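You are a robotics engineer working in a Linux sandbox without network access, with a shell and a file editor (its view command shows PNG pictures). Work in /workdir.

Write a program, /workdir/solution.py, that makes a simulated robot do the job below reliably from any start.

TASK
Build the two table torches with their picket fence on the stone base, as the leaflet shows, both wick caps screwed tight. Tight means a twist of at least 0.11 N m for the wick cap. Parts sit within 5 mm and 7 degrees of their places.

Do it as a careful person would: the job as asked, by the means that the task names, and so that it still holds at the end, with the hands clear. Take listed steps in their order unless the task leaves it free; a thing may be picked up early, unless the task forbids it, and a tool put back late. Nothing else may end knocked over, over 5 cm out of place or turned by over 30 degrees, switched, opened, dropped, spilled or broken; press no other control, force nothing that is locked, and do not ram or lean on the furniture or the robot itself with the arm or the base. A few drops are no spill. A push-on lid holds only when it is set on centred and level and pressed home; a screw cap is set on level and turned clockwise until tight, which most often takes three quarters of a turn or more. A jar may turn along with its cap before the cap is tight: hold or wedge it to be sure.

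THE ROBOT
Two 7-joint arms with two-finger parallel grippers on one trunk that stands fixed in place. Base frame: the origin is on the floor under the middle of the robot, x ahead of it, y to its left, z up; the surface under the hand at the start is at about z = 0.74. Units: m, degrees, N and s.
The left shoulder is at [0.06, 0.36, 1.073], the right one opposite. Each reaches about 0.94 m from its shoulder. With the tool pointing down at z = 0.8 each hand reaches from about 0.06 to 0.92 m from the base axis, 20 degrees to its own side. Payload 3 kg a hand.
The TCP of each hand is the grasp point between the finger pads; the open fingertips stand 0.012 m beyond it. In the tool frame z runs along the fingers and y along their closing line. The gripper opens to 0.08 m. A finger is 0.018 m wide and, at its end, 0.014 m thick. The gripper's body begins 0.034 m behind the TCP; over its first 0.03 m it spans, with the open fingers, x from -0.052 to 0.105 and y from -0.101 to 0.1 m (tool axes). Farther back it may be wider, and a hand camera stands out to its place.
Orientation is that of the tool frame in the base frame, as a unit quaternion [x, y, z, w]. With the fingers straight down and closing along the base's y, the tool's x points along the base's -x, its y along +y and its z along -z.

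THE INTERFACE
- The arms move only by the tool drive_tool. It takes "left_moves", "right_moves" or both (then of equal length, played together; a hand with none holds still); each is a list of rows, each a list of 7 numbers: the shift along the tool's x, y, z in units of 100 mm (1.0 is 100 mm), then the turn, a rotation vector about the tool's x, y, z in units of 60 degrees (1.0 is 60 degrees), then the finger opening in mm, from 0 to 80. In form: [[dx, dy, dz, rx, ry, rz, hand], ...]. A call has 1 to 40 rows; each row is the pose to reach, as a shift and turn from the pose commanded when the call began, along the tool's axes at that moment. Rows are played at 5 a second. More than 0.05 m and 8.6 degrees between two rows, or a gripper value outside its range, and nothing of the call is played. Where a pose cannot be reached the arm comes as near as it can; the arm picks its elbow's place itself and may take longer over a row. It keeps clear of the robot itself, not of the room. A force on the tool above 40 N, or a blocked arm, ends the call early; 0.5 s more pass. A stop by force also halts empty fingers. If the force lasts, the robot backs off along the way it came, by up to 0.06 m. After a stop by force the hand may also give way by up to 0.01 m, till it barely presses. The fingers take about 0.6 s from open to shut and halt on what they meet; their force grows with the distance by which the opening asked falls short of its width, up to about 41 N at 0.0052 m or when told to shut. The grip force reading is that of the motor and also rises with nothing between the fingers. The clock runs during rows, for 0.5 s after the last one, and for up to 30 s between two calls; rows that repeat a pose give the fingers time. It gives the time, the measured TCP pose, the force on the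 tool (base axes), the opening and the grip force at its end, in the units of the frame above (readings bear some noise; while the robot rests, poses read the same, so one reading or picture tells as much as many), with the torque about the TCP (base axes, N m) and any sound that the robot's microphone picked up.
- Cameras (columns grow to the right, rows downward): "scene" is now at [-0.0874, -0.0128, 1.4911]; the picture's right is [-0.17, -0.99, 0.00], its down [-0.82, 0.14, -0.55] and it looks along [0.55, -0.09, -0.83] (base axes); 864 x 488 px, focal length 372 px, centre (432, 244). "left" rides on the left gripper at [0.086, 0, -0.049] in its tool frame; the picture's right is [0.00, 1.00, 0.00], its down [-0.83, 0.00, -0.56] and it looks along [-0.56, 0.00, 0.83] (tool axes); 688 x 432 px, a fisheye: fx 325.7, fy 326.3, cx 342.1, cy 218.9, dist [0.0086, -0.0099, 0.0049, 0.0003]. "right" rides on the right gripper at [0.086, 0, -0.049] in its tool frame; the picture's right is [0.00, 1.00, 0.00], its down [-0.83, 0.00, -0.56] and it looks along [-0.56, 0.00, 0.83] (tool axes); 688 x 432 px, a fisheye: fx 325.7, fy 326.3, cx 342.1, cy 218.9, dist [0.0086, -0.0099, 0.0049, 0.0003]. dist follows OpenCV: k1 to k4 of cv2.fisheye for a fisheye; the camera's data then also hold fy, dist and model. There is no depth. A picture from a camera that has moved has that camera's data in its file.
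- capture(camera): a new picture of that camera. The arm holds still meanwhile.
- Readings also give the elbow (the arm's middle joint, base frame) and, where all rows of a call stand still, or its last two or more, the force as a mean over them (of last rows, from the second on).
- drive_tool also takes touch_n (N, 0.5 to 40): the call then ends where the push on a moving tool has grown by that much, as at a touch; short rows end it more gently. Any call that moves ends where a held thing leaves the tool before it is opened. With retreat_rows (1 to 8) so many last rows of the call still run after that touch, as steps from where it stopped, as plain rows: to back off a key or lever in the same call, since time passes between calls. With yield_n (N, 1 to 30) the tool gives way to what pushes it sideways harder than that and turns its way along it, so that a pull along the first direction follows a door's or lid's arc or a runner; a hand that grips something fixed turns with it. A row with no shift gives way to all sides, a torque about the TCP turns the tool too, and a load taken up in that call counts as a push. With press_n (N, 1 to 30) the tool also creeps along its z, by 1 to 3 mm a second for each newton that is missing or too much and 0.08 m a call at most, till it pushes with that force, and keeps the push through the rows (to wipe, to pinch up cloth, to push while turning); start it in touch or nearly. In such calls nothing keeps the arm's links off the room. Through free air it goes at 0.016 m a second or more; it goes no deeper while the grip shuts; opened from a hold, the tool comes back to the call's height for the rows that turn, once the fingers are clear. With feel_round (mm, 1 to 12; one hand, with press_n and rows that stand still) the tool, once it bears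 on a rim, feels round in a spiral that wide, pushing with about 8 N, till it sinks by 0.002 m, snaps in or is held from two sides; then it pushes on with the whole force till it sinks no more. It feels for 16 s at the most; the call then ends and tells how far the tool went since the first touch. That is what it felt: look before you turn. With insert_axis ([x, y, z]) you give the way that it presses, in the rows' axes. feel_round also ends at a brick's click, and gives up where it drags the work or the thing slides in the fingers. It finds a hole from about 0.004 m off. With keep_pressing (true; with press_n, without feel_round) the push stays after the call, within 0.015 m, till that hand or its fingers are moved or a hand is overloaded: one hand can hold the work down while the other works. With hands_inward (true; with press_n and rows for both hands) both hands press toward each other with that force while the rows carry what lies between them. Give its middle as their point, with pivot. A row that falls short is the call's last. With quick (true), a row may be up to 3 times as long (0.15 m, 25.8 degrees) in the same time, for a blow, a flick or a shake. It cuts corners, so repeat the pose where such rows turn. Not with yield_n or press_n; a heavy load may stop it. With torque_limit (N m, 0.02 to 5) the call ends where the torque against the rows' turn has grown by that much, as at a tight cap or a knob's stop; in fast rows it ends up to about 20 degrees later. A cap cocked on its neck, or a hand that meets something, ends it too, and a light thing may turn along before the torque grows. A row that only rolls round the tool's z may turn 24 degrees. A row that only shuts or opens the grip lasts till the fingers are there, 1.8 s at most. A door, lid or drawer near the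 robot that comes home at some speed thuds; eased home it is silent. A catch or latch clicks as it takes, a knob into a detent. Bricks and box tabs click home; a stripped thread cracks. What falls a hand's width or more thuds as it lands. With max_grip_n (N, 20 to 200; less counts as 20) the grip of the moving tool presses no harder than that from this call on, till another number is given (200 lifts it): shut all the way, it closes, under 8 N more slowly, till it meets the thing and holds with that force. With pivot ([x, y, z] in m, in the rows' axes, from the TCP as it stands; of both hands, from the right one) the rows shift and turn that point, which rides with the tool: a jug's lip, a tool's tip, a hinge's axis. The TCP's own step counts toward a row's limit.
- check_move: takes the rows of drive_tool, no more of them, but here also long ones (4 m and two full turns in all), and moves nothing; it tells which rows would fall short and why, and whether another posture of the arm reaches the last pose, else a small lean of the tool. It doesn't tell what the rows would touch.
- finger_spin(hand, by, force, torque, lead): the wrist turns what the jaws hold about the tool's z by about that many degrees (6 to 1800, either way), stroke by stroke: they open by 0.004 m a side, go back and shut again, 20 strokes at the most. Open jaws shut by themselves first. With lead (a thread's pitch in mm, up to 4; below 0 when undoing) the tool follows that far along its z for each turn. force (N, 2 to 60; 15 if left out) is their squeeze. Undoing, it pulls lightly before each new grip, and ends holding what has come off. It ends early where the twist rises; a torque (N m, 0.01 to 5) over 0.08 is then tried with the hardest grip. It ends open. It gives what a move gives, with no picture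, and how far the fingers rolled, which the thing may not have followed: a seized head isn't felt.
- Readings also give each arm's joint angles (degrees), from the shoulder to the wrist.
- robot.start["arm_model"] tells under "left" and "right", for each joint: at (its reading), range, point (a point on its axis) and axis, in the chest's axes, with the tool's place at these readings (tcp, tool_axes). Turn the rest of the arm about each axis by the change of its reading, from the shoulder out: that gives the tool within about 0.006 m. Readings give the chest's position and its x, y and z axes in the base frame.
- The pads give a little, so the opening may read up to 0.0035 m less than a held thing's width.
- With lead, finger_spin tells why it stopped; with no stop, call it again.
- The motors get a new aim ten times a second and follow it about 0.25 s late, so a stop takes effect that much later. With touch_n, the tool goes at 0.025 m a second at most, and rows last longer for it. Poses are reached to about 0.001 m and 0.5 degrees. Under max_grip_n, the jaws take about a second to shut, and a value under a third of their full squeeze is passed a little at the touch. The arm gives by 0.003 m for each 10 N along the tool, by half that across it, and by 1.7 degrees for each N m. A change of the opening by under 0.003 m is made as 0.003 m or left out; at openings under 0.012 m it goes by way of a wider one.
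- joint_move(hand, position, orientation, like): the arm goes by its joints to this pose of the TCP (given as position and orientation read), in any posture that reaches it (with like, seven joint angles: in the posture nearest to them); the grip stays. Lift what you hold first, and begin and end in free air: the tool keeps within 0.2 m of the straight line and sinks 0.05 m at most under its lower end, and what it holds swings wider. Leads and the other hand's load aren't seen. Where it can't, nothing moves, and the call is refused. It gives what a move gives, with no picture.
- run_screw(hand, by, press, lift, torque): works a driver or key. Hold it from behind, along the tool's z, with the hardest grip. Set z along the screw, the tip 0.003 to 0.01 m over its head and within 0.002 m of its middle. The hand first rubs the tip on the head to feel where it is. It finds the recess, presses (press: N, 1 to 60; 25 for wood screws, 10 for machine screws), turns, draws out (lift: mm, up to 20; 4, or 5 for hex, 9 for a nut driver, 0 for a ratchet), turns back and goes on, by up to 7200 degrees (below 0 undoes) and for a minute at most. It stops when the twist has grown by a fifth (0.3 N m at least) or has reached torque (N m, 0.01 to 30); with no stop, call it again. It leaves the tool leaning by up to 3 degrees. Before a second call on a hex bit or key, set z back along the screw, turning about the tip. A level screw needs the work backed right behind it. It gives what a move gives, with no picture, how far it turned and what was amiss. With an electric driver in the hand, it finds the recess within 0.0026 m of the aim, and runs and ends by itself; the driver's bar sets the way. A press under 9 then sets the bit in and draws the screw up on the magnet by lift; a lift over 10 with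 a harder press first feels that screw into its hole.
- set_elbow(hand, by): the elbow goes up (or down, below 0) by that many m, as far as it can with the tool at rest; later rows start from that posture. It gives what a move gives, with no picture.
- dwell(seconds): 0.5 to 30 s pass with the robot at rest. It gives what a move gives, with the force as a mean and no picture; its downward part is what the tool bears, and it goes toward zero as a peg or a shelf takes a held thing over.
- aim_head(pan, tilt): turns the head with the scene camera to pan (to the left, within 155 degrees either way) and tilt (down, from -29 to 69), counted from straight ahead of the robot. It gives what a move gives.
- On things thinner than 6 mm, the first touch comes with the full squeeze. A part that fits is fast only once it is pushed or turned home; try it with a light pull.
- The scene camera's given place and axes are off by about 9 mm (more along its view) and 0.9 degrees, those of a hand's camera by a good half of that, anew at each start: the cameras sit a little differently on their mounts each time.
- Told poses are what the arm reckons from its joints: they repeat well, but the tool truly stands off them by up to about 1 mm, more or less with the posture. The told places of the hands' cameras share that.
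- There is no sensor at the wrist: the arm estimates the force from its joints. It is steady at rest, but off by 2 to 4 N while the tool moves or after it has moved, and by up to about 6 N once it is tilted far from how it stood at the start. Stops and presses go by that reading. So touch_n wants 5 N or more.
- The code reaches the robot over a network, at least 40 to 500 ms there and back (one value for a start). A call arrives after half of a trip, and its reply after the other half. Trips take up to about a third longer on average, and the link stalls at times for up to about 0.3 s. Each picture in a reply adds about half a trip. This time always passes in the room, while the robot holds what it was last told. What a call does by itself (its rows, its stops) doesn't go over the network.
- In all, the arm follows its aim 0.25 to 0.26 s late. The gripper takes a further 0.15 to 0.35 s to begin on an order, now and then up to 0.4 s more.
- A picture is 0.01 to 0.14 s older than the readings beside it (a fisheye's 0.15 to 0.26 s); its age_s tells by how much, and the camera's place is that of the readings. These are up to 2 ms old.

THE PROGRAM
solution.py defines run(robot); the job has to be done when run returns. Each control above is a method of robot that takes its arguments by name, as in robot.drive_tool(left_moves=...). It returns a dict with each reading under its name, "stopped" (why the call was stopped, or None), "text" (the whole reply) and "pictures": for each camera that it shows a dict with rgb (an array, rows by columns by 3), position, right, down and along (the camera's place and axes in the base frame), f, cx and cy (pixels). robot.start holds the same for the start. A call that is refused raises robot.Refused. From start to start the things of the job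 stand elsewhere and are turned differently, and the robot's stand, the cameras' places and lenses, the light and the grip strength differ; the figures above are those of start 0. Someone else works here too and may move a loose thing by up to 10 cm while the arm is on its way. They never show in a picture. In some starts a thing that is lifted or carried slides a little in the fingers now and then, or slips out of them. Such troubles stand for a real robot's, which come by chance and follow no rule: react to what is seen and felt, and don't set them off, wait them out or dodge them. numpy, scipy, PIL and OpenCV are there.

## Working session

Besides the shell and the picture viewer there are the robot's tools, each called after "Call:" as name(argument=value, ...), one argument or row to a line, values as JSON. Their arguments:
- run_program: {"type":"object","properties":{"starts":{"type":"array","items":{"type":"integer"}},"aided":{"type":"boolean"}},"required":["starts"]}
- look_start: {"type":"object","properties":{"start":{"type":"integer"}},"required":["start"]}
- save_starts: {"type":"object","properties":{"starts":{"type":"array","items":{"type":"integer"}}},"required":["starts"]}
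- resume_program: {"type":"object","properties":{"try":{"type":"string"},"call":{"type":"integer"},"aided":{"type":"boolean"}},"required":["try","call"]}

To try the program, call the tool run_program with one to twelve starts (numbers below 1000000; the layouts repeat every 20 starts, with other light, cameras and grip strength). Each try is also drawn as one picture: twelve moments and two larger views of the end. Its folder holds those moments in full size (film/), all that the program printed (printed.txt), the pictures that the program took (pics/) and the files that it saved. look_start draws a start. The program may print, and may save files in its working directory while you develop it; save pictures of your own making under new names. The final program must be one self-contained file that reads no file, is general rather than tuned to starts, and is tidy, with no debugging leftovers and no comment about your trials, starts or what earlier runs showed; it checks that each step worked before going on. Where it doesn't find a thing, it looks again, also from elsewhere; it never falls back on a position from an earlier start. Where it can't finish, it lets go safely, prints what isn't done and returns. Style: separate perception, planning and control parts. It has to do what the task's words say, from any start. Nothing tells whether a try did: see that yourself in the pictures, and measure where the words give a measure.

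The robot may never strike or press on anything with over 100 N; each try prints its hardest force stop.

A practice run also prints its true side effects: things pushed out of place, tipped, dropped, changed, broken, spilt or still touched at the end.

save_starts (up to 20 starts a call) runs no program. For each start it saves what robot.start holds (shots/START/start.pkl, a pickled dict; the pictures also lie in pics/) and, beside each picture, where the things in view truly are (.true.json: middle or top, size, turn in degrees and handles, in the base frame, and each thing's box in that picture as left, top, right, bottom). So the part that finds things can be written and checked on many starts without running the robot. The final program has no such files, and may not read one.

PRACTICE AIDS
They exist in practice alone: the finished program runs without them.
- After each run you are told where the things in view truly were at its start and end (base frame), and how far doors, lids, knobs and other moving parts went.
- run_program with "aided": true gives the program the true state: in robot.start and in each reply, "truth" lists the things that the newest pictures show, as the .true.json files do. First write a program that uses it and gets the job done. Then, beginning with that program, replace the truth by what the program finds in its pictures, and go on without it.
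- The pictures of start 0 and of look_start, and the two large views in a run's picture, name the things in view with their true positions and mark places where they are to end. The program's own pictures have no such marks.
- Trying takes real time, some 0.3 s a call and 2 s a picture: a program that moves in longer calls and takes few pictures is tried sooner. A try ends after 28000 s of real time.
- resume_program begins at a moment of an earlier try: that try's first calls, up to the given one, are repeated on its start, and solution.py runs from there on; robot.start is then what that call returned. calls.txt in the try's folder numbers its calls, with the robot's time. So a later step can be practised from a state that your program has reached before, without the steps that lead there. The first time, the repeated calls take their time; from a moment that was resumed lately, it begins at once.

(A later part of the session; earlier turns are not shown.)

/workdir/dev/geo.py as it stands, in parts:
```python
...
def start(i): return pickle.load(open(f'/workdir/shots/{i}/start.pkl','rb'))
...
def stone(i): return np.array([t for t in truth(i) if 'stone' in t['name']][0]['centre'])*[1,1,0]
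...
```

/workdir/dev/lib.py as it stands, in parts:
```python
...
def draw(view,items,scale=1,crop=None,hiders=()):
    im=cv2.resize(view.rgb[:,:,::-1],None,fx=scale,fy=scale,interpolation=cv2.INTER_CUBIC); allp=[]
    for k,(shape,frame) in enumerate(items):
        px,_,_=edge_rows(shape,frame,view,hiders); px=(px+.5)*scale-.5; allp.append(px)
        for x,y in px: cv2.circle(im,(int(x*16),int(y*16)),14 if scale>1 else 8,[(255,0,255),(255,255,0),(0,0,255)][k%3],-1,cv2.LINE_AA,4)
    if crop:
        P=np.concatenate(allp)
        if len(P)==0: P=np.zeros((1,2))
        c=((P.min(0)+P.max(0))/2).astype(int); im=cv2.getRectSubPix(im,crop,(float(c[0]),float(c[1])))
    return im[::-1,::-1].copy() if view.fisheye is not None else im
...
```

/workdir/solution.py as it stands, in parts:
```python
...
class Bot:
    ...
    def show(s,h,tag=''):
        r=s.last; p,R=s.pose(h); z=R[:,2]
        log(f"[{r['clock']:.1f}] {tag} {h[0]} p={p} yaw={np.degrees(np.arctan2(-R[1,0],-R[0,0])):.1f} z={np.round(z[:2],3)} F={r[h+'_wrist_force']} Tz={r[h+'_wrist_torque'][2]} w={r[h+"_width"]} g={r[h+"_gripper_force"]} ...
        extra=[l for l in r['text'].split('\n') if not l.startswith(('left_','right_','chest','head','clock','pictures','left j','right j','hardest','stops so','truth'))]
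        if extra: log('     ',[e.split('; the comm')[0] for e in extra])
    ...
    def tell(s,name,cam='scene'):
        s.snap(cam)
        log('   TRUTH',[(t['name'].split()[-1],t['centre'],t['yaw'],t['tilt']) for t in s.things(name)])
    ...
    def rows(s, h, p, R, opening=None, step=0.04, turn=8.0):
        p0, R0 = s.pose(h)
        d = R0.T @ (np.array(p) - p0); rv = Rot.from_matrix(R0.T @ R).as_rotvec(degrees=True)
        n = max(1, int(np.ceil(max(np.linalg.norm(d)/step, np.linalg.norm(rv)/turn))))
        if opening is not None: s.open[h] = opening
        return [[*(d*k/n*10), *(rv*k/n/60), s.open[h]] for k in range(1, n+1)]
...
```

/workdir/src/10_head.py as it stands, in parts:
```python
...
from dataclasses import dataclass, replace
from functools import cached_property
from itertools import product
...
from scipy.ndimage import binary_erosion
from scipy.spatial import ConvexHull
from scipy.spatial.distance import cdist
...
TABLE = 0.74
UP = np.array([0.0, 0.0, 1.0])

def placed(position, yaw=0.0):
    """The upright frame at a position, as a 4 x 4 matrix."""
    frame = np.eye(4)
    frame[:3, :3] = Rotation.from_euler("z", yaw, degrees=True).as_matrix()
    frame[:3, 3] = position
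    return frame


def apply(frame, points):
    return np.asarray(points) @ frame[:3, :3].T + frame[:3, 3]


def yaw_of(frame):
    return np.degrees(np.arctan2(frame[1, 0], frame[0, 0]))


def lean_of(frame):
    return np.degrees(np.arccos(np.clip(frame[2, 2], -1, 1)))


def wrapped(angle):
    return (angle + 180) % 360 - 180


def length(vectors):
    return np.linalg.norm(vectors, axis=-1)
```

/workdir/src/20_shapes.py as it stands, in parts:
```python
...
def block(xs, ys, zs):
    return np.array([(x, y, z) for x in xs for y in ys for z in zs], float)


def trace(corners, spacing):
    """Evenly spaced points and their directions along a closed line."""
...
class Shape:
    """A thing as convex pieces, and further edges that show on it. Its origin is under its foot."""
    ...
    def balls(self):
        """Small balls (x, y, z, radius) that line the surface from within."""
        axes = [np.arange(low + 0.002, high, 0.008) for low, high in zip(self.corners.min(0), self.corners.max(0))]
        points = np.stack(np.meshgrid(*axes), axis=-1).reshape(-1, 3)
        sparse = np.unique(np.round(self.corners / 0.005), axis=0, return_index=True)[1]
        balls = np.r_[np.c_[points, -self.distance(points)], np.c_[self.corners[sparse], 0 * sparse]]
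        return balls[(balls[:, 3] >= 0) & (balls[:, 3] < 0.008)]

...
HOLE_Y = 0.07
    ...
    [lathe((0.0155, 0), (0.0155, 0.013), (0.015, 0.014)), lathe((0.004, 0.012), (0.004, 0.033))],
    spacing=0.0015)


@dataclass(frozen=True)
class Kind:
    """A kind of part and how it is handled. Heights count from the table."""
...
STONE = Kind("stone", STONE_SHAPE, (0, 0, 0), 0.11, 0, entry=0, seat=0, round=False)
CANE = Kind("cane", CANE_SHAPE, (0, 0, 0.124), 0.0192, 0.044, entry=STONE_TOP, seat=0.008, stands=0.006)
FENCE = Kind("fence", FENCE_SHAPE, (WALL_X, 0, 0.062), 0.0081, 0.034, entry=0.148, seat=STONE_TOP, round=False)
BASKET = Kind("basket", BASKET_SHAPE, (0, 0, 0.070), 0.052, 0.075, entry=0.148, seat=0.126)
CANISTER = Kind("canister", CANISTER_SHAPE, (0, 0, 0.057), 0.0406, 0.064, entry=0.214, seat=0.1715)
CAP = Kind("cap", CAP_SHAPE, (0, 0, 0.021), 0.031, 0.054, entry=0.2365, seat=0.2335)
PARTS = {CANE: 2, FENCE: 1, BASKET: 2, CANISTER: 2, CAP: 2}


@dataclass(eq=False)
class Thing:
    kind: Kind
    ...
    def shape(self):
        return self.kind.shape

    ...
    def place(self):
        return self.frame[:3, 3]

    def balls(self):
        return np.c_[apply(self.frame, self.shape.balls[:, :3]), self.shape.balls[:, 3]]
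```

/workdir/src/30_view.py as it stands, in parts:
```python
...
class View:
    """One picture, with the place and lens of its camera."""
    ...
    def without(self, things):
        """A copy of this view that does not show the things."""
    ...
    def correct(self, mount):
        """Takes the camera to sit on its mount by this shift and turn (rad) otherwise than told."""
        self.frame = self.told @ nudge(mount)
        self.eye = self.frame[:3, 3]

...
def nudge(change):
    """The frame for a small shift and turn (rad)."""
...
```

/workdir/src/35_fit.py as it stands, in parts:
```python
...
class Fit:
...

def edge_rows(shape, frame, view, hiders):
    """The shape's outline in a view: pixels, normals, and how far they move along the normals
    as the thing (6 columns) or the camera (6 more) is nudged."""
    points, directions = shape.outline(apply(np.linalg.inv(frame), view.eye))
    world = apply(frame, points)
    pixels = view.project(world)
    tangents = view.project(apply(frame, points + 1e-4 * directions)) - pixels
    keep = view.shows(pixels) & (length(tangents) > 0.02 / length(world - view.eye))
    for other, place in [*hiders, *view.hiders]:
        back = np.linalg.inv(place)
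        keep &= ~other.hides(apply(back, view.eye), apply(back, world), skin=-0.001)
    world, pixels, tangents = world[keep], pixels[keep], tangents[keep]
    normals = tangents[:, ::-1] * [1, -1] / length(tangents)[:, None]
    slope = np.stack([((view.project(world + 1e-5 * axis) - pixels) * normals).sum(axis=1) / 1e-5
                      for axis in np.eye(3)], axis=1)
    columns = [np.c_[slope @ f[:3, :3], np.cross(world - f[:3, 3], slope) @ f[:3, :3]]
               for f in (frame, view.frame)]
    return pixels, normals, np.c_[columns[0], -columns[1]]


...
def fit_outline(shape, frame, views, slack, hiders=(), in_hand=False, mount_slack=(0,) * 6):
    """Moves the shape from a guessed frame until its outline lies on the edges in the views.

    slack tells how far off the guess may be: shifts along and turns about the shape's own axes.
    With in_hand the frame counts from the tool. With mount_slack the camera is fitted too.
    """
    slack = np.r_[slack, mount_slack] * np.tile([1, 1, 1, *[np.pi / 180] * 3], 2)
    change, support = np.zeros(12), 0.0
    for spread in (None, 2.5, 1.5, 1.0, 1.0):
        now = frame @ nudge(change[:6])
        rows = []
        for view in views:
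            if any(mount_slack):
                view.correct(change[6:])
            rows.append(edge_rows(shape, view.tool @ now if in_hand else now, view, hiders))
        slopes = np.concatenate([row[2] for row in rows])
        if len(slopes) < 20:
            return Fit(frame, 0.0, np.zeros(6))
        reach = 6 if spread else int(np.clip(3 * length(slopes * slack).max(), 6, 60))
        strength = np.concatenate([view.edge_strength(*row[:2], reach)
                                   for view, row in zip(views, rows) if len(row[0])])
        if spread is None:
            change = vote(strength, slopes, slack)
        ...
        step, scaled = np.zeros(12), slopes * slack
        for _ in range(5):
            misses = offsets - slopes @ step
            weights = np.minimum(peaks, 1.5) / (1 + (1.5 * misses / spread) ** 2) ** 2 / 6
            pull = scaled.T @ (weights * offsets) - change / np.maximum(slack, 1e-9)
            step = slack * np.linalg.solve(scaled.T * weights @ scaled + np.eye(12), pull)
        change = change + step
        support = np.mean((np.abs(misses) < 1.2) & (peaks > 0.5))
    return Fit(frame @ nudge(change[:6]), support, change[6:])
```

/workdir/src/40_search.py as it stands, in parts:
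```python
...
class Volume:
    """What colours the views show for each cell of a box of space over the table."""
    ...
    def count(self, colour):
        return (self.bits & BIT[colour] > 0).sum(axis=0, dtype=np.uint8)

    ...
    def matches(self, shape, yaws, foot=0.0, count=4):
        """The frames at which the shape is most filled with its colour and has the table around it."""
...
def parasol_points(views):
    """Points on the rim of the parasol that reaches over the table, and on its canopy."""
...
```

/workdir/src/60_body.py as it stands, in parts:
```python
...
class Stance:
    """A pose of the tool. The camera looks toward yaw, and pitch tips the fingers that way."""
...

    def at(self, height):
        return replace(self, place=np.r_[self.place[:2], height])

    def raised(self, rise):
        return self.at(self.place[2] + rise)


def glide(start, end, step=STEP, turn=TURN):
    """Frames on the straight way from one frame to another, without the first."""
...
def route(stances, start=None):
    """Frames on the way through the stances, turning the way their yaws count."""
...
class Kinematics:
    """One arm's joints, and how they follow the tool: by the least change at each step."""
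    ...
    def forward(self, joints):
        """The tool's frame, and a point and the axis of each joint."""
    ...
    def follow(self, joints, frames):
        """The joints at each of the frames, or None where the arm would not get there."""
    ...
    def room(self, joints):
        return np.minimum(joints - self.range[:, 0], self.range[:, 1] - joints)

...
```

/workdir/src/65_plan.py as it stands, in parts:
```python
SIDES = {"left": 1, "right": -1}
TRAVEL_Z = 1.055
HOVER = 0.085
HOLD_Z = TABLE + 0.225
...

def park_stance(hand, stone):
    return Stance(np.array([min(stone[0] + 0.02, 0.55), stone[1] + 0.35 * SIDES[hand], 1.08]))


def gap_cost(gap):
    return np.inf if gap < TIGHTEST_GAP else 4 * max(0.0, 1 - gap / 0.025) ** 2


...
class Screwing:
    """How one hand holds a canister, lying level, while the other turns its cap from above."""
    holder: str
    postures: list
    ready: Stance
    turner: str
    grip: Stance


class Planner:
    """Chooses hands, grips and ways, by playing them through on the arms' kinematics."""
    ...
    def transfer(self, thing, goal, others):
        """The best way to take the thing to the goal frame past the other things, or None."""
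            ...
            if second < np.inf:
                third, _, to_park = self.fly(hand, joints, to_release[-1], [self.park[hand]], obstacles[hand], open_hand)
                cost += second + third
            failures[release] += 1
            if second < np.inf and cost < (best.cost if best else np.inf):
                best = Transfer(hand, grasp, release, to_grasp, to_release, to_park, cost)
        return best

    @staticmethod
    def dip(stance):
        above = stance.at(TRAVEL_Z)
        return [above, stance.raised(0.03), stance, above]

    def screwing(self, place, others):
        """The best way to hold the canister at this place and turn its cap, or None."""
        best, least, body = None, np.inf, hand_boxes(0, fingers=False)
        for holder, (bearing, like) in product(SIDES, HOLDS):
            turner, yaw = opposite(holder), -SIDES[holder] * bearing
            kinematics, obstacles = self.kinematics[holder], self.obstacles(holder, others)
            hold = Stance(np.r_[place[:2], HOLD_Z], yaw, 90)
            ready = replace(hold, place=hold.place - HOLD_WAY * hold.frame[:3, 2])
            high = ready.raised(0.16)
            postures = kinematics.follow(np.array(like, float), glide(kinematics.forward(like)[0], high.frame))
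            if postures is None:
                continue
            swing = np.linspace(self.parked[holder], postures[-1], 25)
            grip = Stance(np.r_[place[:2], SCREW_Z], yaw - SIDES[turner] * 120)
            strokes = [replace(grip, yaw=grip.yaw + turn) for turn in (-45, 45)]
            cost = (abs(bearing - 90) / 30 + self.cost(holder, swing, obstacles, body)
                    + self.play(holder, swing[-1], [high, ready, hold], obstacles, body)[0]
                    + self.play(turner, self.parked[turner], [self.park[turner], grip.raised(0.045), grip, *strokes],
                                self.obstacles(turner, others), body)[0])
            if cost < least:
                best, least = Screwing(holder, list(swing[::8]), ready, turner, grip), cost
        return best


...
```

```bash
cd /workdir; python3 - <<'E'
import re
def sub(f,a,b):
    s=open(f).read(); assert s.count(a)==1,(f,a,s.count(a)); open(f,'w').write(s.replace(a,b))
sub('src/10_head.py','from scipy.spatial import ConvexHull','from scipy.spatial import ConvexHull, KDTree')
sub('src/10_head.py','from functools import cached_property','from functools import cached_property, partial')
sub('src/10_head.py','''def placed(position''','''class Trouble(Exception):
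    """A step did not work."""


def placed(position''')
sub('src/35_fit.py','def edge_rows(shape, frame, view, hiders):','def edge_rows(shape, frame, view, hiders, axes):')
sub('src/35_fit.py','as the thing (6 columns) or the camera (6 more) is nudged."""','as the thing is nudged in the frame of the axes (6 columns) or the camera in its own (6 more)."""')
sub('src/35_fit.py','for f in (frame, view.frame)]','for f in (axes, view.frame)]')
sub('src/35_fit.py','''    With in_hand the frame counts from the tool. With mount_slack the camera is fitted too.
    """
''','''    With in_hand the frame and the slack count from the tool. With mount_slack the camera is fitted too.
    """
    def moved(by):
        return nudge(by) @ frame if in_hand else frame @ nudge(by)

''')
sub('src/35_fit.py','now = frame @ nudge(change[:6])','now = moved(change[:6])')
sub('src/35_fit.py','''            rows.append(edge_rows(shape, view.tool @ now if in_hand else now, view, hiders))''','''            at, axes = (view.tool @ now, view.tool) if in_hand else (now, now)
            rows.append(edge_rows(shape, at, view, hiders, axes))''')
sub('src/35_fit.py','return Fit(frame @ nudge(change[:6]), support, change[6:])','return Fit(moved(change[:6]), support, change[6:])')
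sub('dev/lib.py','edge_rows(shape,frame,view,hiders)','edge_rows(shape,frame,view,hiders,frame)')
sub('src/20_shapes.py','''    spacing=0.0015)
''','''    spacing=0.0015)

FINGER_SHAPE = Shape("black", [np.r_[block((-0.009, 0.009), (0, 0.014), (0.0135,)),
                                     block((-0.011, 0.011), (0, 0.028), (-0.036,))]])
''')
sub('src/20_shapes.py','''PARTS = {CANE: 2, FENCE: 1, BASKET: 2, CANISTER: 2, CAP: 2}
''','''PARTS = {CANE: 2, FENCE: 1, BASKET: 2, CANISTER: 2, CAP: 2}
GOES_ON = {FENCE: CANE, BASKET: CANE, CANISTER: BASKET, CAP: CANISTER}
TORCHES = {"left": HOLE_Y, "right": -HOLE_Y}
CAP_TIGHT = 0.2265
''')
sub('src/60_body.py','''    def at(self, height):''','''    @staticmethod
    def of(frame, near):
        """The stance of a tool's frame, with its yaw counted to lie near the given one."""
        yaw = near + wrapped(np.degrees(np.arctan2(-frame[0, 1], frame[1, 1])) - near)
        ahead, _, up = placed((0, 0, 0), -yaw)[:3, :3] @ frame[:3, 2]
        return Stance(frame[:3, 3].copy(), yaw, np.degrees(np.arctan2(ahead, -up)))

    def at(self, height):''')
E
cat > src/50_world.py <<'E'


LEAST_SUPPORT = 0.5
STONE_YAWS = np.arange(-40, 41, 10)
# How far a thing may be from where it is thought to be: shifts along and turns about x, y and z.
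STONE_SLACK = (0.003, 0.003, 0, 0, 0, 1)
STANDING_SLACK = (0.004, 0.004, 0, 0, 0, 3)
BUILT_SLACK = (0.0015, 0.0015, 0.0005, 1, 1, 0.5)
PLACED_SLACK = (0.0015, 0.0015, 0.003, 1.5, 1.5, 0.5)
HELD_SLACK = (0.002, 0.0003, 0.002, 1, 2, 0.5)
MOUNT_SLACK = (0.004, 0.004, 0.005, 0.4, 0.4, 0.4)


class World:
    """Where things are, as far as the pictures have shown."""

    def __init__(self):
        self.stone, self.middle = None, None
        self.built, self.loose = {}, []
        self.room, self.sides, self.table = None, None, None

    def others(self, *left_out):
        return [thing for thing in (self.stone, *self.built.values(), *self.loose) if thing not in left_out]

    def seat(self, kind, y):
        return self.stone.frame @ placed((0, y, kind.seat))

    def bearers(self, kind, y):
        """The parts on which a part of this kind goes."""
        return [thing for (other, at), thing in self.built.items()
                if other is GOES_ON.get(kind) and (at == y or not kind.round)]

    def mouth(self, kind, y):
        """The frame at which a part begins to go onto its seat."""
        tops = np.array([apply(thing.frame, thing.shape.height * UP) for thing in self.bearers(kind, y)])
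        if len(tops) == 0:
            return self.stone.frame @ placed((0, y, kind.entry))
        across = (tops[0] - tops[-1]) * np.sign(tops[0, 1] - tops[-1, 1])
        return placed([*tops.mean(axis=0)[:2], TABLE + kind.entry], np.degrees(np.arctan2(-across[0], across[1])))

    def measure(self, thing, views, slack):
        """Corrects a thing's frame by the views; tells whether they show it there."""
        hiders = [(other.shape, other.frame) for other in self.others(thing)
                  if length(other.place[:2] - thing.place[:2]) < 0.25]
        slack = (*slack[:5], 0 if thing.kind.round else slack[5])
        fit = fit_outline(thing.shape, thing.frame, views, slack, hiders)
        if fit.support >= LEAST_SUPPORT:
            self.shift(thing, fit.frame)
        return fit.support >= LEAST_SUPPORT

    def shift(self, thing, frame):
        if thing is self.stone:
            for part in self.built.values():
                part.frame = frame @ np.linalg.inv(thing.frame) @ part.frame
        thing.frame = frame

    def spot_stone(self, views):
        """Takes the stone to be at the likeliest place; tells whether anything there is like it."""
        middle, reach = ((0.62, 0), (0.35, 0.35)) if self.middle is None else (self.middle, (0.26, 0.35))
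        score, frame = Volume(views, middle, reach, 0.06).matches(STONE.shape, STONE_YAWS, count=1)[0]
        if score < 0.5:
            return False
        self.stone = self.stone or Thing(STONE, frame)
        self.shift(self.stone, frame)
        return True

    def find_stone(self, views):
        return (self.measure(self.stone, views, STONE_SLACK)
                or self.spot_stone(views) and self.measure(self.stone, views, (0.005, 0.005, 0, 0, 0, 4)))

    def calibrate(self, views):
        """How a hand's camera sits on its mount, from its views of the stone from several sides."""
        fit = fit_outline(STONE.shape, self.stone.frame, views, (0.005, 0.005, 0.0005, 0.05, 0.05, 2),
                          mount_slack=MOUNT_SLACK)
        if fit.support < LEAST_SUPPORT:
            raise Trouble("the stone is not seen clearly")
        for view in views:
            view.correct(fit.mount)
        self.shift(self.stone, placed([*fit.frame[:2, 3], TABLE], yaw_of(fit.frame)))
        return fit.mount

    def missing(self, kind):
        return PARTS[kind] - sum(thing.kind is kind for thing in self.others())

    def find_parts(self, views):
        """Looks for the parts that are not known to be built in or to stand about."""
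        volume = Volume(views, self.middle, (0.26, 0.6), 0.17)
        for kind in filter(self.missing, PARTS):
            yaws = [0] if kind.round else np.arange(-180, 180, 7.5)
            for _, frame in volume.matches(kind.shape, yaws, kind.stands, count=5):
                thing = Thing(kind, frame)
                free = self.apart(thing.place[None], self.others())[0] > 0.008
                if self.missing(kind) and free and self.measure(thing, views, STANDING_SLACK):
                    self.loose.append(thing)

    def map_room(self, views, scenes):
        """Notes the table and everything over it that is not part of the job."""
        volume = Volume([view.without(self.others()) for view in views], self.middle, (0.26, 0.68), 0.3)
        clutter = volume.clutter()
        points = np.r_[clutter[self.apart(clutter, self.others()) > 0.012], parasol_points(scenes)]
        self.room = np.c_[points, np.full(len(points), 0.003)]
        self.table = volume.ground[binary_erosion(volume.table(), iterations=10)]
        across = volume.ground[volume.table()][:, 1]
        self.sides = (across.min(), across.max())

    @staticmethod
    def apart(points, things):
        """How far the points are from the things, as seen from above."""
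        return KDTree(np.concatenate([thing.balls()[:, :2] for thing in things])).query(points[:, :2])[0]


def measure_grip(shape, grip, views):
    """A held thing's frame from the tool, corrected by the views."""
    for scale in (1, 4):
        fit = fit_outline(shape, grip, views, np.multiply(HELD_SLACK, (scale, 1, scale, 1, scale, 1)), in_hand=True)
        if fit.support >= LEAST_SUPPORT:
            return fit.frame
    raise Trouble("the part is not seen in the fingers")


E
cat > src/70_control.py <<'E'


# ======================================================================== control

TOUCH = 6
FULL_GRIP = 200
PARKED_LIKE = np.array([-25.0, -15, 25, 135, 5, 60, 0])


class Arm:
    """Moves one arm, and takes pictures with its camera."""

    def __init__(self, robot, hand):
        self.robot, self.hand, self.reading = robot, hand, robot.start
        self.kinematics = Kinematics(robot.start, hand)
        self.opening, self.mount = self.width, None
        self.park, self.parked = None, None

    @property
    def frame(self):
        frame = placed(self.reading[f"{self.hand}_position"])
        frame[:3, :3] = Rotation.from_quat(self.reading[f"{self.hand}_orientation"]).as_matrix()
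        return frame

    @property
    def joints(self):
        return np.array(self.reading[f"{self.hand}_joint angles"])

    @property
    def width(self):
        return self.reading[f"{self.hand}_width"]

    @property
    def stance(self):
        joints = self.joints
        return Stance.of(self.frame, SIDES[self.hand] * (joints[6] - joints[0] - joints[2]))

    def call(self, control, **arguments):
        """Gives an order to the robot; tells why it was stopped, or None."""
        try:
            self.reading = getattr(self.robot, control)(**arguments)
        except self.robot.Refused as refusal:
            raise Trouble(f"the robot refused {control}: {refusal}") from refusal
        return self.reading["stopped"]

    def row(self, frame):
        step = np.linalg.inv(self.frame) @ frame
        turn = Rotation.from_matrix(step[:3, :3]).as_rotvec(degrees=True)
        return [*(10 * step[:3, 3]).tolist(), *(turn / 60).tolist(), min(80.0, 1000 * self.opening)]

    def drive(self, frames, **options):
        """Takes the tool through the frames and lets it settle; tells why it was stopped, or None."""
        frames = [*frames, frames[-1], frames[-1]]
        while frames:
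            frames[:1], rows = glide(self.frame, frames[0]), []
            while frames and len(rows) < 40 and (not rows or length(rows[-1][3:6]) < 2.5):
                last = frames.pop(0)
                rows.append(self.row(last))
            stopped = self.call("drive_tool", **{f"{self.hand}_moves": rows}, **options)
            if stopped:
                return stopped
            if len(glide(self.frame, last, 0.008, 4)) > 1:
                raise Trouble(f"the {self.hand} arm fell short")
        return None

    def move(self, frames, **options):
        stopped = self.drive(frames, **options)
        if stopped:
            raise Trouble(stopped)

    def fly(self, *stances):
        self.move(route([self.stance, *stances], self.frame))

    def slide(self, frame, step=0.015):
        self.move(glide(self.frame, frame, step, 4))

    def lift(self, rise, step=0.015):
        self.slide(placed(rise * UP) @ self.frame, step)

    def feel(self, *legs):
        """Goes gently along legs, each a frame and a step; tells whether it ended at a touch."""
        frames = [self.frame]
        for frame, step in legs:
            frames += glide(frames[-1], frame, step, 1)
        stopped = self.drive(frames[1:], touch_n=TOUCH)
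        if stopped and "as much as was asked" not in stopped:
            raise Trouble(stopped)
        return bool(stopped)

    def set_fingers(self, opening, force=FULL_GRIP):
        self.opening = opening
        self.move([self.frame], max_grip_n=force)

    def holds(self, kind):
        return self.opening == 0 and abs(self.width - kind.width) < 0.003

    def swing(self, postures):
        """Goes through the postures by the joints."""
        for joints in postures:
            frame = self.kinematics.forward(joints)[0]
            stopped = self.call("joint_move", hand=self.hand, position=frame[:3, 3].tolist(), like=joints.tolist(),
                                orientation=Rotation.from_matrix(frame[:3, :3]).as_quat().tolist())
            if stopped:
                raise Trouble(stopped)

    def set_park(self, stance):
        self.park = stance
        way = glide(self.kinematics.forward(PARKED_LIKE)[0], stance.frame)
        self.parked = self.kinematics.follow(PARKED_LIKE, way)[-1]

    def go_park(self, *via):
        """Goes out of the way, into a posture that keeps the elbow off the wall."""
        self.fly(*via, self.park)
        if np.abs(self.joints - self.parked).max() > 7:
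            self.swing([self.parked])

    def look(self):
        picture = self.robot.capture(camera=self.hand)["pictures"][self.hand]
        fingers = [self.frame @ placed((0, 0, 0), yaw) @ placed((0, self.width / 2, 0)) for yaw in (0, 180)]
        view = View(picture, self.frame, [(FINGER_SHAPE, finger) for finger in fingers])
        if self.mount is not None:
            view.correct(self.mount)
        return view

    def screw(self, angle):
        """Turns a cap down with the fingers; tells whether the twist rose as at a tight cap."""
        self.call("finger_spin", hand=self.hand, by=angle, force=20, torque=0.15, lead=2.5)
        self.opening = self.width
        return "twist at the wrist rose" in self.reading["text"]


def look_ahead(robot, head=None):
    """A view of the scene camera, with the head first turned to a pan and tilt if they are given."""
    if head:
        robot.aim_head(pan=head[0], tilt=head[1])
    return View(robot.capture(camera="scene")["pictures"]["scene"])
E
python3 - <<'E'
def sub(f,a,b):
    s=open(f).read(); assert s.count(a)==1,(f,a,s.count(a)); open(f,'w').write(s.replace(a,b))
f='/workdir/src/65_plan.py'
sub(f,'''def gap_cost(gap):''','''def survey_stances(hand, middle, stations, lowest):
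    side = SIDES[hand]
    return [Stance(np.array([np.clip(middle[0] + x, 0.42, 0.66), middle[1] + side * y, max(z, lowest)]), side * yaw, pitch)
            for x, y, z, yaw, pitch in stations]


def gap_cost(gap):''')
sub(f,'''

def park_stance(hand, stone):''','''# Where the left hand looks from: x and y from the stone, z, yaw and pitch. The right hand mirrors it.
STATIONS = ((0, 0.35, 1.08, 0, -20), (-0.03, 0.35, 1.06, -70, 0), (-0.03, 0.10, 0.99, -80, 0),
            (-0.07, 0.04, 0.97, 0, 0), (-0.03, 0.04, 1.03, 55, 0))
MORE_STATIONS = ((-0.03, 0.30, 1.06, 35, 0), (-0.06, 0.20, 1.06, 0, 10), (0, 0.20, 1.08, -110, 0), (0, 0.12, 1.08, 0, -20))


def park_stance(hand, stone):''')
sub(f,'''    @staticmethod
    def dip(stance):''','''    def aside(self, thing, others):
        """A free spot on the table and the way to take the thing there, or None."""
        table = self.world.table[::23]
        table = table[np.abs(table - self.world.middle)[:, 1] < 0.42]
        gaps = np.minimum(self.world.apart(table, others), KDTree(self.world.room[:, :2]).query(table)[0])
        merit = np.minimum(gaps, 0.09) + 0.3 * np.minimum(self.world.apart(table, [self.world.stone]), 0.14)
        merit -= 0.1 * length(table - thing.place[:2]) + (length(table - thing.place[:2]) < 0.05)
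        for _ in range(4):
            spot = table[merit.argmax()]
            goal = placed([*spot, TABLE], yaw_of(thing.frame))
            if self.world.apart(Thing(thing.kind, goal).balls(), others).min() > 0.015:
                plan = self.transfer(thing, goal, others)
                if plan:
                    return goal, plan
            merit[length(table - spot) < 0.06] = -np.inf
        return None

    @staticmethod
    def dip(stance):''')
E
cat > src/80_job.py <<'E'


# ======================================================================== the job

ATTEMPTS = 6
# Where a part is aimed, from the place that the pictures give, when it keeps catching on the rim.
AIMS = ((0, 0), (0, 0), (0.0015, 0), (-0.0015, 0), (0, 0.0015), (0, -0.0015))


@dataclass
class Load:
    """A thing in a hand: its frame from the tool, the frame where it stood, and the plan for it."""
    arm: Arm
    thing: Thing
    grip: np.ndarray
    origin: np.ndarray
    plan: Transfer

    @property
    def foot(self):
        """The height of its lowest point over the table."""
        return apply(self.arm.frame @ self.grip, self.thing.shape.corners)[:, 2].min() - TABLE

    def tool(self, frame, height):
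        """The tool's frame that has the thing upright over a frame, with its foot at a height over the table."""
        yaw = yaw_of(self.arm.frame @ self.grip if self.thing.kind.round else frame)
        return placed([*frame[:2, 3], TABLE + height], yaw) @ np.linalg.inv(self.grip)


class Job:
    def __init__(self, robot):
        self.robot, self.world = robot, World()
        self.arms = {hand: Arm(robot, hand) for hand in SIDES}
        self.scenes = [View(robot.start["pictures"]["scene"])]
        self.planner, self.load = None, None

    def steps(self):
        """The leaflet's steps in their order, each a name and an action."""
        steps = []
        for kind in PARTS:
            for torch, y in TORCHES.items() if kind.round else [("picket", 0)]:
                steps.append((f"fit the {torch} {kind.name}", partial(self.fit, kind, y)))
                if kind is CAP:
                    steps.append((f"tighten the {torch} cap", partial(self.tighten, y)))
        return steps

    def work(self):
        """Does the steps, each again after trouble, and gives the names of those that are not done."""
        steps, failures, surveyed = self.steps(), 0, False
        while steps and failures < ATTEMPTS:
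            try:
                if not surveyed:
                    self.survey()
                    self.make_room()
                    surveyed = True
                steps[0][1]()
                steps, failures = steps[1:], 0
            except Trouble as trouble:
                print(f"Trying to {steps[0][0]}: {trouble}.")
                failures, surveyed = failures + 1, False
                self.clear_hands()
        return [name for name, _ in steps]

    # ---------------------------------------------------------------- looking round

    def get_ready(self):
        """Finds the stone with the head's camera and parks the hands on both sides of it."""
        world = self.world
        for head in ((0, 55), (20, 50), (-20, 50), (0, 40), None):
            if world.spot_stone(self.scenes[-1:]):
                break
            if head is None:
                raise Trouble("the stone is not to be seen")
            self.scenes.append(look_ahead(self.robot, head))
        world.measure(world.stone, self.scenes[-1:], (0.008, 0.008, 0, 0, 0, 5))
        world.middle = world.stone.place[:2].copy()
        for hand, arm in self.arms.items():
            arm.set_park(park_stance(hand, world.middle))
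        self.planner = Planner(self.arms, world)
        for arm in self.arms.values():
            arm.go_park()
        self.scenes.append(look_ahead(self.robot))

    def tour(self, arm, stations):
        views = []
        for stance in survey_stances(arm.hand, self.world.middle, stations, TRAVEL_Z if self.world.built else 0):
            arm.fly(stance)
            views.append(arm.look())
        arm.go_park()
        return views

    def survey(self):
        """Looks over the whole table with both hands, and from more sides if a part is not found."""
        world = self.world
        if self.planner is None:
            self.get_ready()
        world.loose = []
        tours = {arm: self.tour(arm, STATIONS) for arm in self.arms.values()}
        views = sum(tours.values(), [])
        for arm in tours:
            if arm.mount is None and world.spot_stone(views):
                arm.mount = world.calibrate(tours[arm])
        if not world.find_stone(views):
            raise Trouble("the stone is not to be seen")
        world.find_parts(views)
        if any(map(world.missing, PARTS)):
            more = [view for arm in tours for view in self.tour(arm, MORE_STATIONS)]
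            views += more
            world.find_parts(views)
        world.map_room(views, self.scenes)

    def make_room(self):
        """Sets aside the parts that the hands would not get at once the torches stand next to them."""
        world = self.world
        for thing in [thing for thing in world.loose if thing.kind in (BASKET, CANISTER, CAP)]:
            if world.apart(thing.place[None], [world.stone])[0] > 0.12:
                continue
            earlier = list(PARTS)[:list(PARTS).index(thing.kind)]
            torches = [Thing(kind, world.seat(kind, y)) for kind in earlier
                       for y in (TORCHES.values() if kind.round else [0])]
            then = torches + [other for other in world.others(thing) if other.kind not in earlier]
            y = np.copysign(HOLE_Y, thing.place[1] - world.stone.place[1])
            plan = self.planner.transfer(thing, world.seat(thing.kind, y), then)
            if plan is None or plan.cost > 3:
                self.set_aside(thing)

    # ---------------------------------------------------------------- moving parts

    def fit(self, kind, y):
        """Takes a part of this kind and puts it on its seat at y along the stone."""
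        world = self.world
        if (kind, y) in world.built:
            return
        things = [thing for thing in world.loose if thing.kind is kind]
        if not things:
            raise Trouble(f"no {kind.name} is to be seen")
        plans = [(self.planner.transfer(thing, world.seat(kind, y), world.others(thing)), thing) for thing in things]
        plans = [(plan, thing) for plan, thing in plans if plan]
        if not plans:
            nearest = sorted(world.loose, key=lambda other: length(other.place - things[0].place))
            any(self.set_aside(other) for other in nearest[:3] if other.kind is not CANE)
            raise Trouble(f"there is no clear way for the {kind.name}")
        plan, thing = min(plans, key=lambda pair: pair[0].cost)
        self.pick(thing, plan)
        self.insert(y)
        world.built[kind, y] = self.let_go()
        self.check_seat(self.arms[plan.hand], thing, y)
        self.arms[plan.hand].go_park(self.arms[plan.hand].stance.at(TRAVEL_Z), *plan.to_park[:-1])

    def pick(self, thing, plan):
        """Takes the thing and carries it to over its goal."""
        arm, kind, grasp = self.arms[plan.hand], thing.kind, plan.grasp
        arm.opening = kind.opening
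        arm.fly(*plan.to_grasp, grasp.at(max(grasp.place[2] + HOVER, TABLE + 0.12)))
        for step in (0.005, 0.002):
            if not self.world.measure(thing, [arm.look()], STANDING_SLACK):
                raise Trouble(f"the {kind.name} is no longer where it was")
            turn = 0 if kind.round else wrapped(2 * (yaw_of(thing.frame) + 90 - grasp.yaw)) / 2
            grasp = replace(grasp, place=apply(thing.frame, kind.grip), yaw=grasp.yaw + turn)
            if arm.feel((grasp.at(arm.frame[2, 3]).frame, step), (grasp.frame, step)):
                raise Trouble(f"the hand met something on its way to the {kind.name}")
        arm.set_fingers(0)
        if not arm.holds(kind):
            raise Trouble(f"the fingers did not close on the {kind.name}")
        grip = np.linalg.inv(arm.frame) @ thing.frame
        grip[1, 3] -= apply(grip, kind.grip)[1]
        self.world.loose.remove(thing)
        self.load = Load(arm, thing, grip, thing.frame, plan)
        arm.lift(0.035, 0.007)
        arm.fly(arm.stance.at(TRAVEL_Z), *plan.to_release)

    def sight(self, y):
        """Looks at the held part and its seat from two places; gives the frame where it goes in."""
        world, load = self.world, self.load
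        arm, kind = load.arm, load.thing.kind
        for _ in range(2):
            above = load.tool(world.mouth(kind, y), kind.entry + 0.025)
            aside = 0.04 * above[:3, 1] * np.sign(above[:3, 1] @ (arm.park.place - above[:3, 3]))
            views = []
            for frame in (placed(aside) @ above, above):
                arm.slide(frame, 0.025)
                views.append(arm.look())
            if not arm.holds(kind):
                raise Trouble(f"the {kind.name} is no longer in the fingers")
            load.grip = measure_grip(kind.shape, load.grip, views)
            for view in views:
                view.hiders.append((kind.shape, view.tool @ load.grip))
            before = world.stone.place.copy()
            if not world.find_stone(views):
                raise Trouble("the stone is no longer where it was")
            if length(world.stone.place - before) < 0.01:
                break
            arm.fly(arm.stance.at(TRAVEL_Z))
        if not all(world.measure(bearer, views, BUILT_SLACK) for bearer in world.bearers(kind, y)):
            raise Trouble(f"the seat for the {kind.name} is not seen clearly")
        return world.mouth(kind, y)

    def insert(self, y):
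        """Lowers the held part until it rests on its seat."""
        load = self.load
        arm, kind = load.arm, load.thing.kind
        for aim in AIMS:
            mouth = placed([*aim, 0]) @ self.sight(y)
            arm.slide(load.tool(mouth, kind.entry + 0.006))
            inside, near = max(kind.entry - 0.006, kind.seat), min(kind.entry - 0.006, kind.seat + 0.006)
            arm.feel((load.tool(mouth, inside), 0.0015), (load.tool(mouth, max(near, kind.seat)), 0.005),
                     (load.tool(mouth, kind.seat - 0.004), 0.0015))
            if load.foot < kind.seat + min(0.006, (kind.entry - kind.seat) / 2):
                return
            arm.lift(kind.entry + 0.025 - load.foot, 0.006)
        raise Trouble(f"the {kind.name} does not go onto its seat")

    def let_go(self):
        """Opens the fingers and lifts them off the thing."""
        load, self.load = self.load, None
        load.thing.frame = load.arm.frame @ load.grip
        load.arm.set_fingers(load.thing.kind.opening)
        load.arm.lift(0.045, 0.008)
        return load.thing

    def check_seat(self, arm, thing, y):
        """Looks whether a part sits in its place."""
        seat = self.world.seat(thing.kind, y)
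        thing.frame = placed([*thing.place[:2], seat[2, 3]], yaw_of(thing.frame))
        if not self.world.measure(thing, [arm.look()], PLACED_SLACK):
            raise Trouble(f"the {thing.kind.name} is not seen on its seat")

    def set_down(self, frame):
        """Stands the held thing at a frame on the table."""
        load = self.load
        load.grip = measure_grip(load.thing.shape, load.grip, [load.arm.look()])
        height = frame[2, 3] - TABLE
        load.arm.slide(load.tool(frame, max(load.foot, height + 0.04)))
        load.arm.slide(load.tool(frame, height + 0.04), 0.03)
        load.arm.feel((load.tool(frame, height + 0.008), 0.005), (load.tool(frame, height - 0.004), 0.0015))
        self.let_go().frame = frame
        self.world.loose.append(load.thing)

    def set_aside(self, thing):
        """Moves a thing to a free spot; tells whether there was a way."""
        found = self.planner.aside(thing, self.world.others(thing))
        if found:
            goal, plan = found
            self.pick(thing, plan)
            self.set_down(goal)
            arm = self.arms[plan.hand]
            arm.go_park(arm.stance.at(TRAVEL_Z), *plan.to_park[:-1])
        return bool(found)

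    def clear_hands(self):
        """Puts back what is held, and parks the hands."""
        load = self.load
        if load and load.arm.holds(load.thing.kind):
            load.arm.fly(load.arm.stance.at(TRAVEL_Z), *load.plan.to_release[-2::-1], load.plan.to_grasp[-1])
            self.set_down(load.origin)
        self.load = None
        for arm in self.arms.values():
            if arm.park and length(arm.frame[:3, 3] - arm.park.place) > 0.01:
                arm.set_fingers(max(arm.opening, arm.width + 0.02 * (arm.opening == 0)))
                arm.go_park(arm.stance.at(max(TRAVEL_Z, arm.frame[2, 3])))

    # ---------------------------------------------------------------- screwing

    def tighten(self, y):
        """Holds a canister with one hand and screws its cap tight with the other."""
        world = self.world
        canister, cap = world.built[CANISTER, y], world.built[CAP, y]
        plan = self.planner.screwing(canister.place, world.others())
        if plan is None:
            raise Trouble("there is no clear way to hold the canister")
        holder, turner = self.arms[plan.holder], self.arms[plan.turner]
        holder.set_fingers(0.058)
        holder.swing(plan.postures[1:])
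        try:
            holder.slide(plan.ready.frame, 0.03)
            self.hold(holder, canister, plan.ready)
            self.turn(turner, cap, plan.grip)
        finally:
            turner.go_park(turner.stance.at(max(TRAVEL_Z, turner.frame[2, 3])))
            holder.set_fingers(0.058)
            holder.slide(plan.ready.frame, 0.01)
            holder.slide(plan.high.frame, 0.03)
            holder.swing(plan.postures[-2::-1])

    def hold(self, arm, canister, ready):
        if not self.world.measure(canister, [arm.look()], BUILT_SLACK):
            raise Trouble("the canister is not seen clearly")
        axis = apply(canister.frame, (HOLD_Z - canister.place[2]) * UP)
        if arm.feel((replace(ready, place=axis - 0.003 * ready.frame[:3, 2]).frame, 0.005)):
            raise Trouble("the hand met something on its way to the canister")
        arm.set_fingers(0)
        if not arm.holds(CANISTER):
            raise Trouble("the fingers did not close on the canister")

    def turn(self, arm, cap, grip):
        arm.opening = CAP.opening
        arm.fly(grip.raised(0.045))
        if not self.world.measure(cap, [arm.look()], BUILT_SLACK):
            raise Trouble("the cap is not seen clearly")
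        grip = replace(grip, place=apply(cap.frame, CAP.grip))
        if arm.feel((grip.raised(0.04).frame, 0.005), (grip.frame, 0.005)):
            raise Trouble("the hand met something on its way to the cap")
        if not any(arm.screw(720) for _ in range(4)):
            raise Trouble("the cap does not get tight")
        arm.set_fingers(0, force=22)
        arm.move(glide(arm.frame, arm.frame @ placed((0, 0, 0), 12), turn=3))
        arm.set_fingers(CAP.opening)
        arm.lift(0.045, 0.008)
        cap.frame[2, 3] = TABLE + (CAP.seat + CAP_TIGHT) / 2
        if not self.world.measure(cap, [arm.look()], PLACED_SLACK) or cap.place[2] > TABLE + CAP_TIGHT + 0.003:
            raise Trouble("the cap is not screwed down")


def run(robot):
    undone = Job(robot).work()
    print("Not done: " + ", ".join(undone) + "." if undone else "Both torches are built and their caps are tight.")
E
python3 - <<'E'
def sub(f,a,b):
    s=open(f).read(); assert s.count(a)==1,(f,a,s.count(a)); open(f,'w').write(s.replace(a,b))
f='/workdir/src/65_plan.py'
sub(f,"    postures: list\n    ready: Stance","    postures: list\n    high: Stance\n    ready: Stance")
sub(f,"list(swing[::8]), ready,","list(swing[::8]), high, ready,")
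E
cat > dev/trace.py <<'E'


# ---- development trace
import time as _time, traceback as _tb, json as _json
np.set_printoptions(precision=1, suppress=True, linewidth=200)
_LOG = open('log.txt', 'w'); _S = dict(clock=0, truth=[], n=0)
def log(*a): print('[%d %.0f]' % (_S['n'], _S['clock']), *a, file=_LOG, flush=True)
_print = print
def print(*a): log('PRINT', *a); _print(*a)
class _Spy:
    def __init__(s, r): s.r = r; s.start = r.start; s.Refused = r.Refused
    def __getattr__(s, name):
        def f(**k):
            _S['n'] += 1
            try: r = getattr(s.r, name)(**k)
            except s.r.Refused as e: log('REFUSED', name, e); raise
            _S['clock'] = r.get('clock', _S['clock'])
            if r.get('truth'): _S['truth'] = r['truth']['things'] if isinstance(r['truth'], dict) else r['truth']
            if name == 'capture': log('  capture', k['camera'])
            return r
        return f
_call = Arm.call
def _c(s, control, **k):
    out = _call(s, control, **k); r = s.reading; h = s.hand; st = s.stance
    extra = [l.split('; the comm')[0] for l in r['text'].split('\n') if not l.startswith(('left_', 'right_', 'chest', 'head', 'clock', 'pictures', 'hardest', 'stops so', 'truth'))]
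    log('  %s %s%s p=%s yaw %.1f pit %.1f w=%.1f F=%s j=%s' % (h[0], control[:5], ' T' * ('touch_n' in k), st.place * 1000, st.yaw, st.pitch, s.width * 1000, r[h + '_wrist_force'], s.joints.round().astype(int).tolist()), *extra)
    return out
Arm.call = _c
def _err(shape, frame):
    name = [k.name for k in (STONE, *PARTS) if k.shape is shape][0]
    c = apply(frame, (-0.002 * (name == 'fence'), 0, shape.height / 2))
    T = [t for t in _S['truth'] if t['name'].split()[-1] == name]
    if not T: return ''
    t = min(T, key=lambda t: length(np.array(t['centre']) - c))
    return 'ERR %s tilt %s' % ((c - t['centre']) * 1000, t.get('tilt'))
_fit = fit_outline
def fit_outline(shape, frame, views, slack, hiders=(), in_hand=False, **k):
    f = _fit(shape, frame, views, slack, hiders, in_hand, **k)
    name = [q.name for q in (STONE, *PARTS) if q.shape is shape][0]
    W = views[-1].tool @ f.frame if in_hand else f.frame
    d = f.frame @ np.linalg.inv(frame) if in_hand else np.linalg.inv(frame) @ f.frame
    log('    fit', name, 'HELD' * in_hand, 'n%d sup %.2f at' % (len(views), f.support), W[:3, 3] * 1000, 'lean %.1f yaw %.1f' % (lean_of(W), yaw_of(W)), 'by', d[:3, 3] * 1000, Rotation.from_matrix(d[:3, :3]).as_rotvec(degrees=True), _err(shape, W), *([f.mount[:3] * 1000, np.degrees(f.mount[3:]).round(2).tolist()] if k else []))
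    _FITS.append(dict(n=_S['n'], name=name, frame=W.tolist(), held=bool(in_hand), views=len(views), support=float(f.support), mount=f.mount.tolist()))
    return f
_FITS = []
def _wrap(cls, name, tell):
    g = getattr(cls, name)
    def f(s, *a, **k):
        t = _time.process_time(); out = g(s, *a, **k); log('#', name, tell(s, out, *a), 'cpu %.1f' % (_time.process_time() - t)); return out
    setattr(cls, name, f)
_wrap(Planner, 'transfer', lambda s, p, th, *a: (th.kind.name, (th.place - s.world.stone.place)[:2] * 100, p and '%s pitch %d yaw %d %d cost %.2f via %d%d%d' % (p.hand, p.grasp.pitch, p.grasp.yaw, p.release.yaw, p.cost, len(p.to_grasp) > 1, len(p.to_release) > 1, len(p.to_park) > 1)))
_wrap(Planner, 'screwing', lambda s, p, *a: p and (p.holder, p.ready.yaw, p.grip.yaw))
_wrap(World, 'find_parts', lambda s, o, *a: [(t.kind.name, ((t.place - s.stone.place)[:2] * 100).round().tolist()) for t in s.loose])
_wrap(World, 'map_room', lambda s, o, *a: (len(s.room), (np.array(s.sides) - s.middle[1]) * 1000, np.save('room%d.npy' % _S['n'], s.room.astype(np.float32))))
_wrap(Job, 'insert', lambda s, o, *a: (s.load.thing.kind.name, 'foot-seat %.1f' % (1000 * (s.load.foot - s.load.thing.kind.seat))))
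_run = run
def run(robot):
    try: _run(_Spy(robot))
    except Exception: log(_tb.format_exc()); raise
    finally: _json.dump(_FITS, open('fits.json', 'w')); log('END cpu %.0f' % _time.process_time())
E
cat > build.sh <<'E'
#!/bin/bash
cd /workdir; if [ "$1" = final ]; then cat src/*.py > solution.py; else cat src/*.py dev/trace.py "$@" > solution.py; fi; python3 -m py_compile solution.py && wc -l solution.py
E
chmod +x build.sh; ./build.sh; python3 -m pyflakes solution.py 2>&1 | head
cd dev; python3 - <<'E'
from lib import *
from geo import start
for i in range(20):
    v=View(start(i)['pictures']['scene']); print(round(Volume([v],(.62,0),(.35,.35),.06).matches(STONE.shape,STONE_YAWS,count=1)[0][0],2),end=' ')
E
```

```text
1485 solution.py
python3.13: No module named pyflakes
1.02 0.99 0.95 1.02 0.99 0.96 1.0 1.0 1.0 0.98 0.99 0.97 0.94 0.96 1.02 1.03 0.97 0.89 0.94 1.01 
```

Call:
run_program(
  starts=[10],
  aided=true,
)

```text
start 10: the program crashed; ended at 0 s after 0 calls; force stops 0; side effects: none; picture: runs/014_start10/film.png
truly, at the start (base frame, m): small picket fence middle [0.365, 0.051, 0.779], turned -83.0 degrees; bamboo cane middle [0.436, 0.358, 0.816], turned -83.0 degrees; torch basket middle [0.486, 0.212, 0.784], turned 98.0 degrees; torch canister middle [0.492, -0.368, 0.773], turned 122.0 degrees; bamboo cane middle [0.444, 0.294, 0.816], turned -83.0 degrees; torch basket middle [0.351, 0.243, 0.784], turned -12.0 degrees; torch canister middle [0.571, -0.171, 0.773], turned -79.0 degrees; wick cap middle [0.472, -0.141, 0.756], turned 149.0 degrees; wick cap middle [0.426, -0.286, 0.756], turned -84.0 degrees; leaflet middle [0.776, -0.177, 0.873], turned -92.0 degrees; pink rugby ball middle [0.65, 0.41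, 0.796], turned -87.0 degrees; cane holder middle [0.44, 0.326, 0.755], turned -83.0 degrees; torch base stone middle [0.5, 0.03, 0.758], turned -90.0 degrees
truly, at the end (base frame, m): small picket fence middle [0.365, 0.051, 0.779], turned -83.0 degrees; bamboo cane middle [0.436, 0.358, 0.816], turned -83.0 degrees; torch basket middle [0.486, 0.212, 0.784], turned 98.0 degrees; torch canister middle [0.492, -0.368, 0.773], turned 122.0 degrees; bamboo cane middle [0.444, 0.294, 0.816], turned -83.0 degrees; torch basket middle [0.351, 0.243, 0.784], turned -12.0 degrees; torch canister middle [0.571, -0.171, 0.773], turned -79.0 degrees; wick cap middle [0.472, -0.141, 0.756], turned 149.0 degrees; wick cap middle [0.426, -0.286, 0.756], turned -84.0 degrees; leaflet middle [0.776, -0.177, 0.873], turned -92.0 degrees; pink rugby ball middle [0.65, 0.41, 0.796], turned -87.0 degrees; cane holder middle [0.44, 0.326, 0.755], turned -83.0 degrees; torch base stone middle [0.5, 0.03, 0.758], turned -90.0 degrees
^^^^^^^^^^^^^^^^^^^^^^^^^^^^^^^^^^^^^^^^^^^^^^^
  File "solution.py", line 551, in measure
    fit = fit_outline(thing.shape, thing.frame, views, slack, hiders)
  File "solution.py", line 1467, in fit_outline
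    log('    fit', name, 'HELD' * in_hand, 'n%d sup %.2f at' % (len(views), f.support), W[:3, 3] * 1000, 'lean %.1f yaw %.1f' % (lean_of(W), yaw_of(W)), 'by', d[:3, 3] * 1000, Rotation.from_matrix(d[:3, :3]).as_rotvec(degrees=True), _err(shape, W), *([f.mount[:3] * 1000, np.degrees(f.mount[3:]).round(2).tolist()] if k else []))
    ~~~^^^^^^^^^^^^^^^^^^^^^^^^^^^^^^^^^^^^^^^^^^^^^^^^^^^^^^^^^^^^^^^^^^^^^^^^^^^^^^^^^^^^^^^^^^^^^^^^^^^^^^^^^^^^^^^^^^^^^^^^^^^^^^^^^^^^^^^^^^^^^^^^^^^^^^^^^^^^^^^^^^^^^^^^^^^^^^^^^^^^^^^^^^^^^^^^^^^^^^^^^^^^^^^^^^^^^^^^^^^^^^^^^^^^^^^^^^^^^^^^^^^^^^^^^^^^^^^^^^^^^^^^^^^^^^^^^^^^^^^^^^^^^^^^^^^^^^^^^^^^^^^^^^^^^^^^^^^^^^^^^^
  File "solution.py", line 1432, in log
    def log(*a): print('[%d %.0f]' % (_S['n'], _S['clock']), *a, file=_LOG, flush=True)
                 ~~~~~^^^^^^^^^^^^^^^^^^^^^^^^^^^^^^^^^^^^^^^^^^^^^^^^^^^^^^^^^^^^^^^^^
TypeError: print() got an unexpected keyword argument 'file'

During handling of the above exception, another exception occurred:

Traceback (most recent call last):
  File "solution.py", line 1484, in run
    except Exception: log(_tb.format_exc()); raise
                      ~~~^^^^^^^^^^^^^^^^^^
  File "solution.py", line 1432, in log
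    def log(*a): print('[%d %.0f]' % (_S['n'], _S['clock']), *a, file=_LOG, flush=True)
                 ~~~~~^^^^^^^^^^^^^^^^^^^^^^^^^^^^^^^^^^^^^^^^^^^^^^^^^^^^^^^^^^^^^^^^^
TypeError: print() got an unexpected keyword argument 'file'

During handling of the above exception, another exception occurred:

Traceback (most recent call last):
  File "solution.py", line 1485, in run
    finally: _json.dump(_FITS, open('fits.json', 'w')); log('END cpu %.0f' % _time.process_time())
                                                        ~~~^^^^^^^^^^^^^^^^^^^^^^^^^^^^^^^^^^^^^^^
  File "solution.py", line 1432, in log
    def log(*a): print('[%d %.0f]' % (_S['n'], _S['clock']), *a, file=_LOG, flush=True)
                 ~~~~~^^^^^^^^^^^^^^^^^^^^^^^^^^^^^^^^^^^^^^^^^^^^^^^^^^^^^^^^^^^^^^^^^
TypeError: print() got an unexpected keyword argument 'file'
```

```bash
cd /workdir; sed -i "s/^def log(\*a): print(/def log(*a): _print(/" dev/trace.py; ./build.sh
```

```text
1485 solution.py
```

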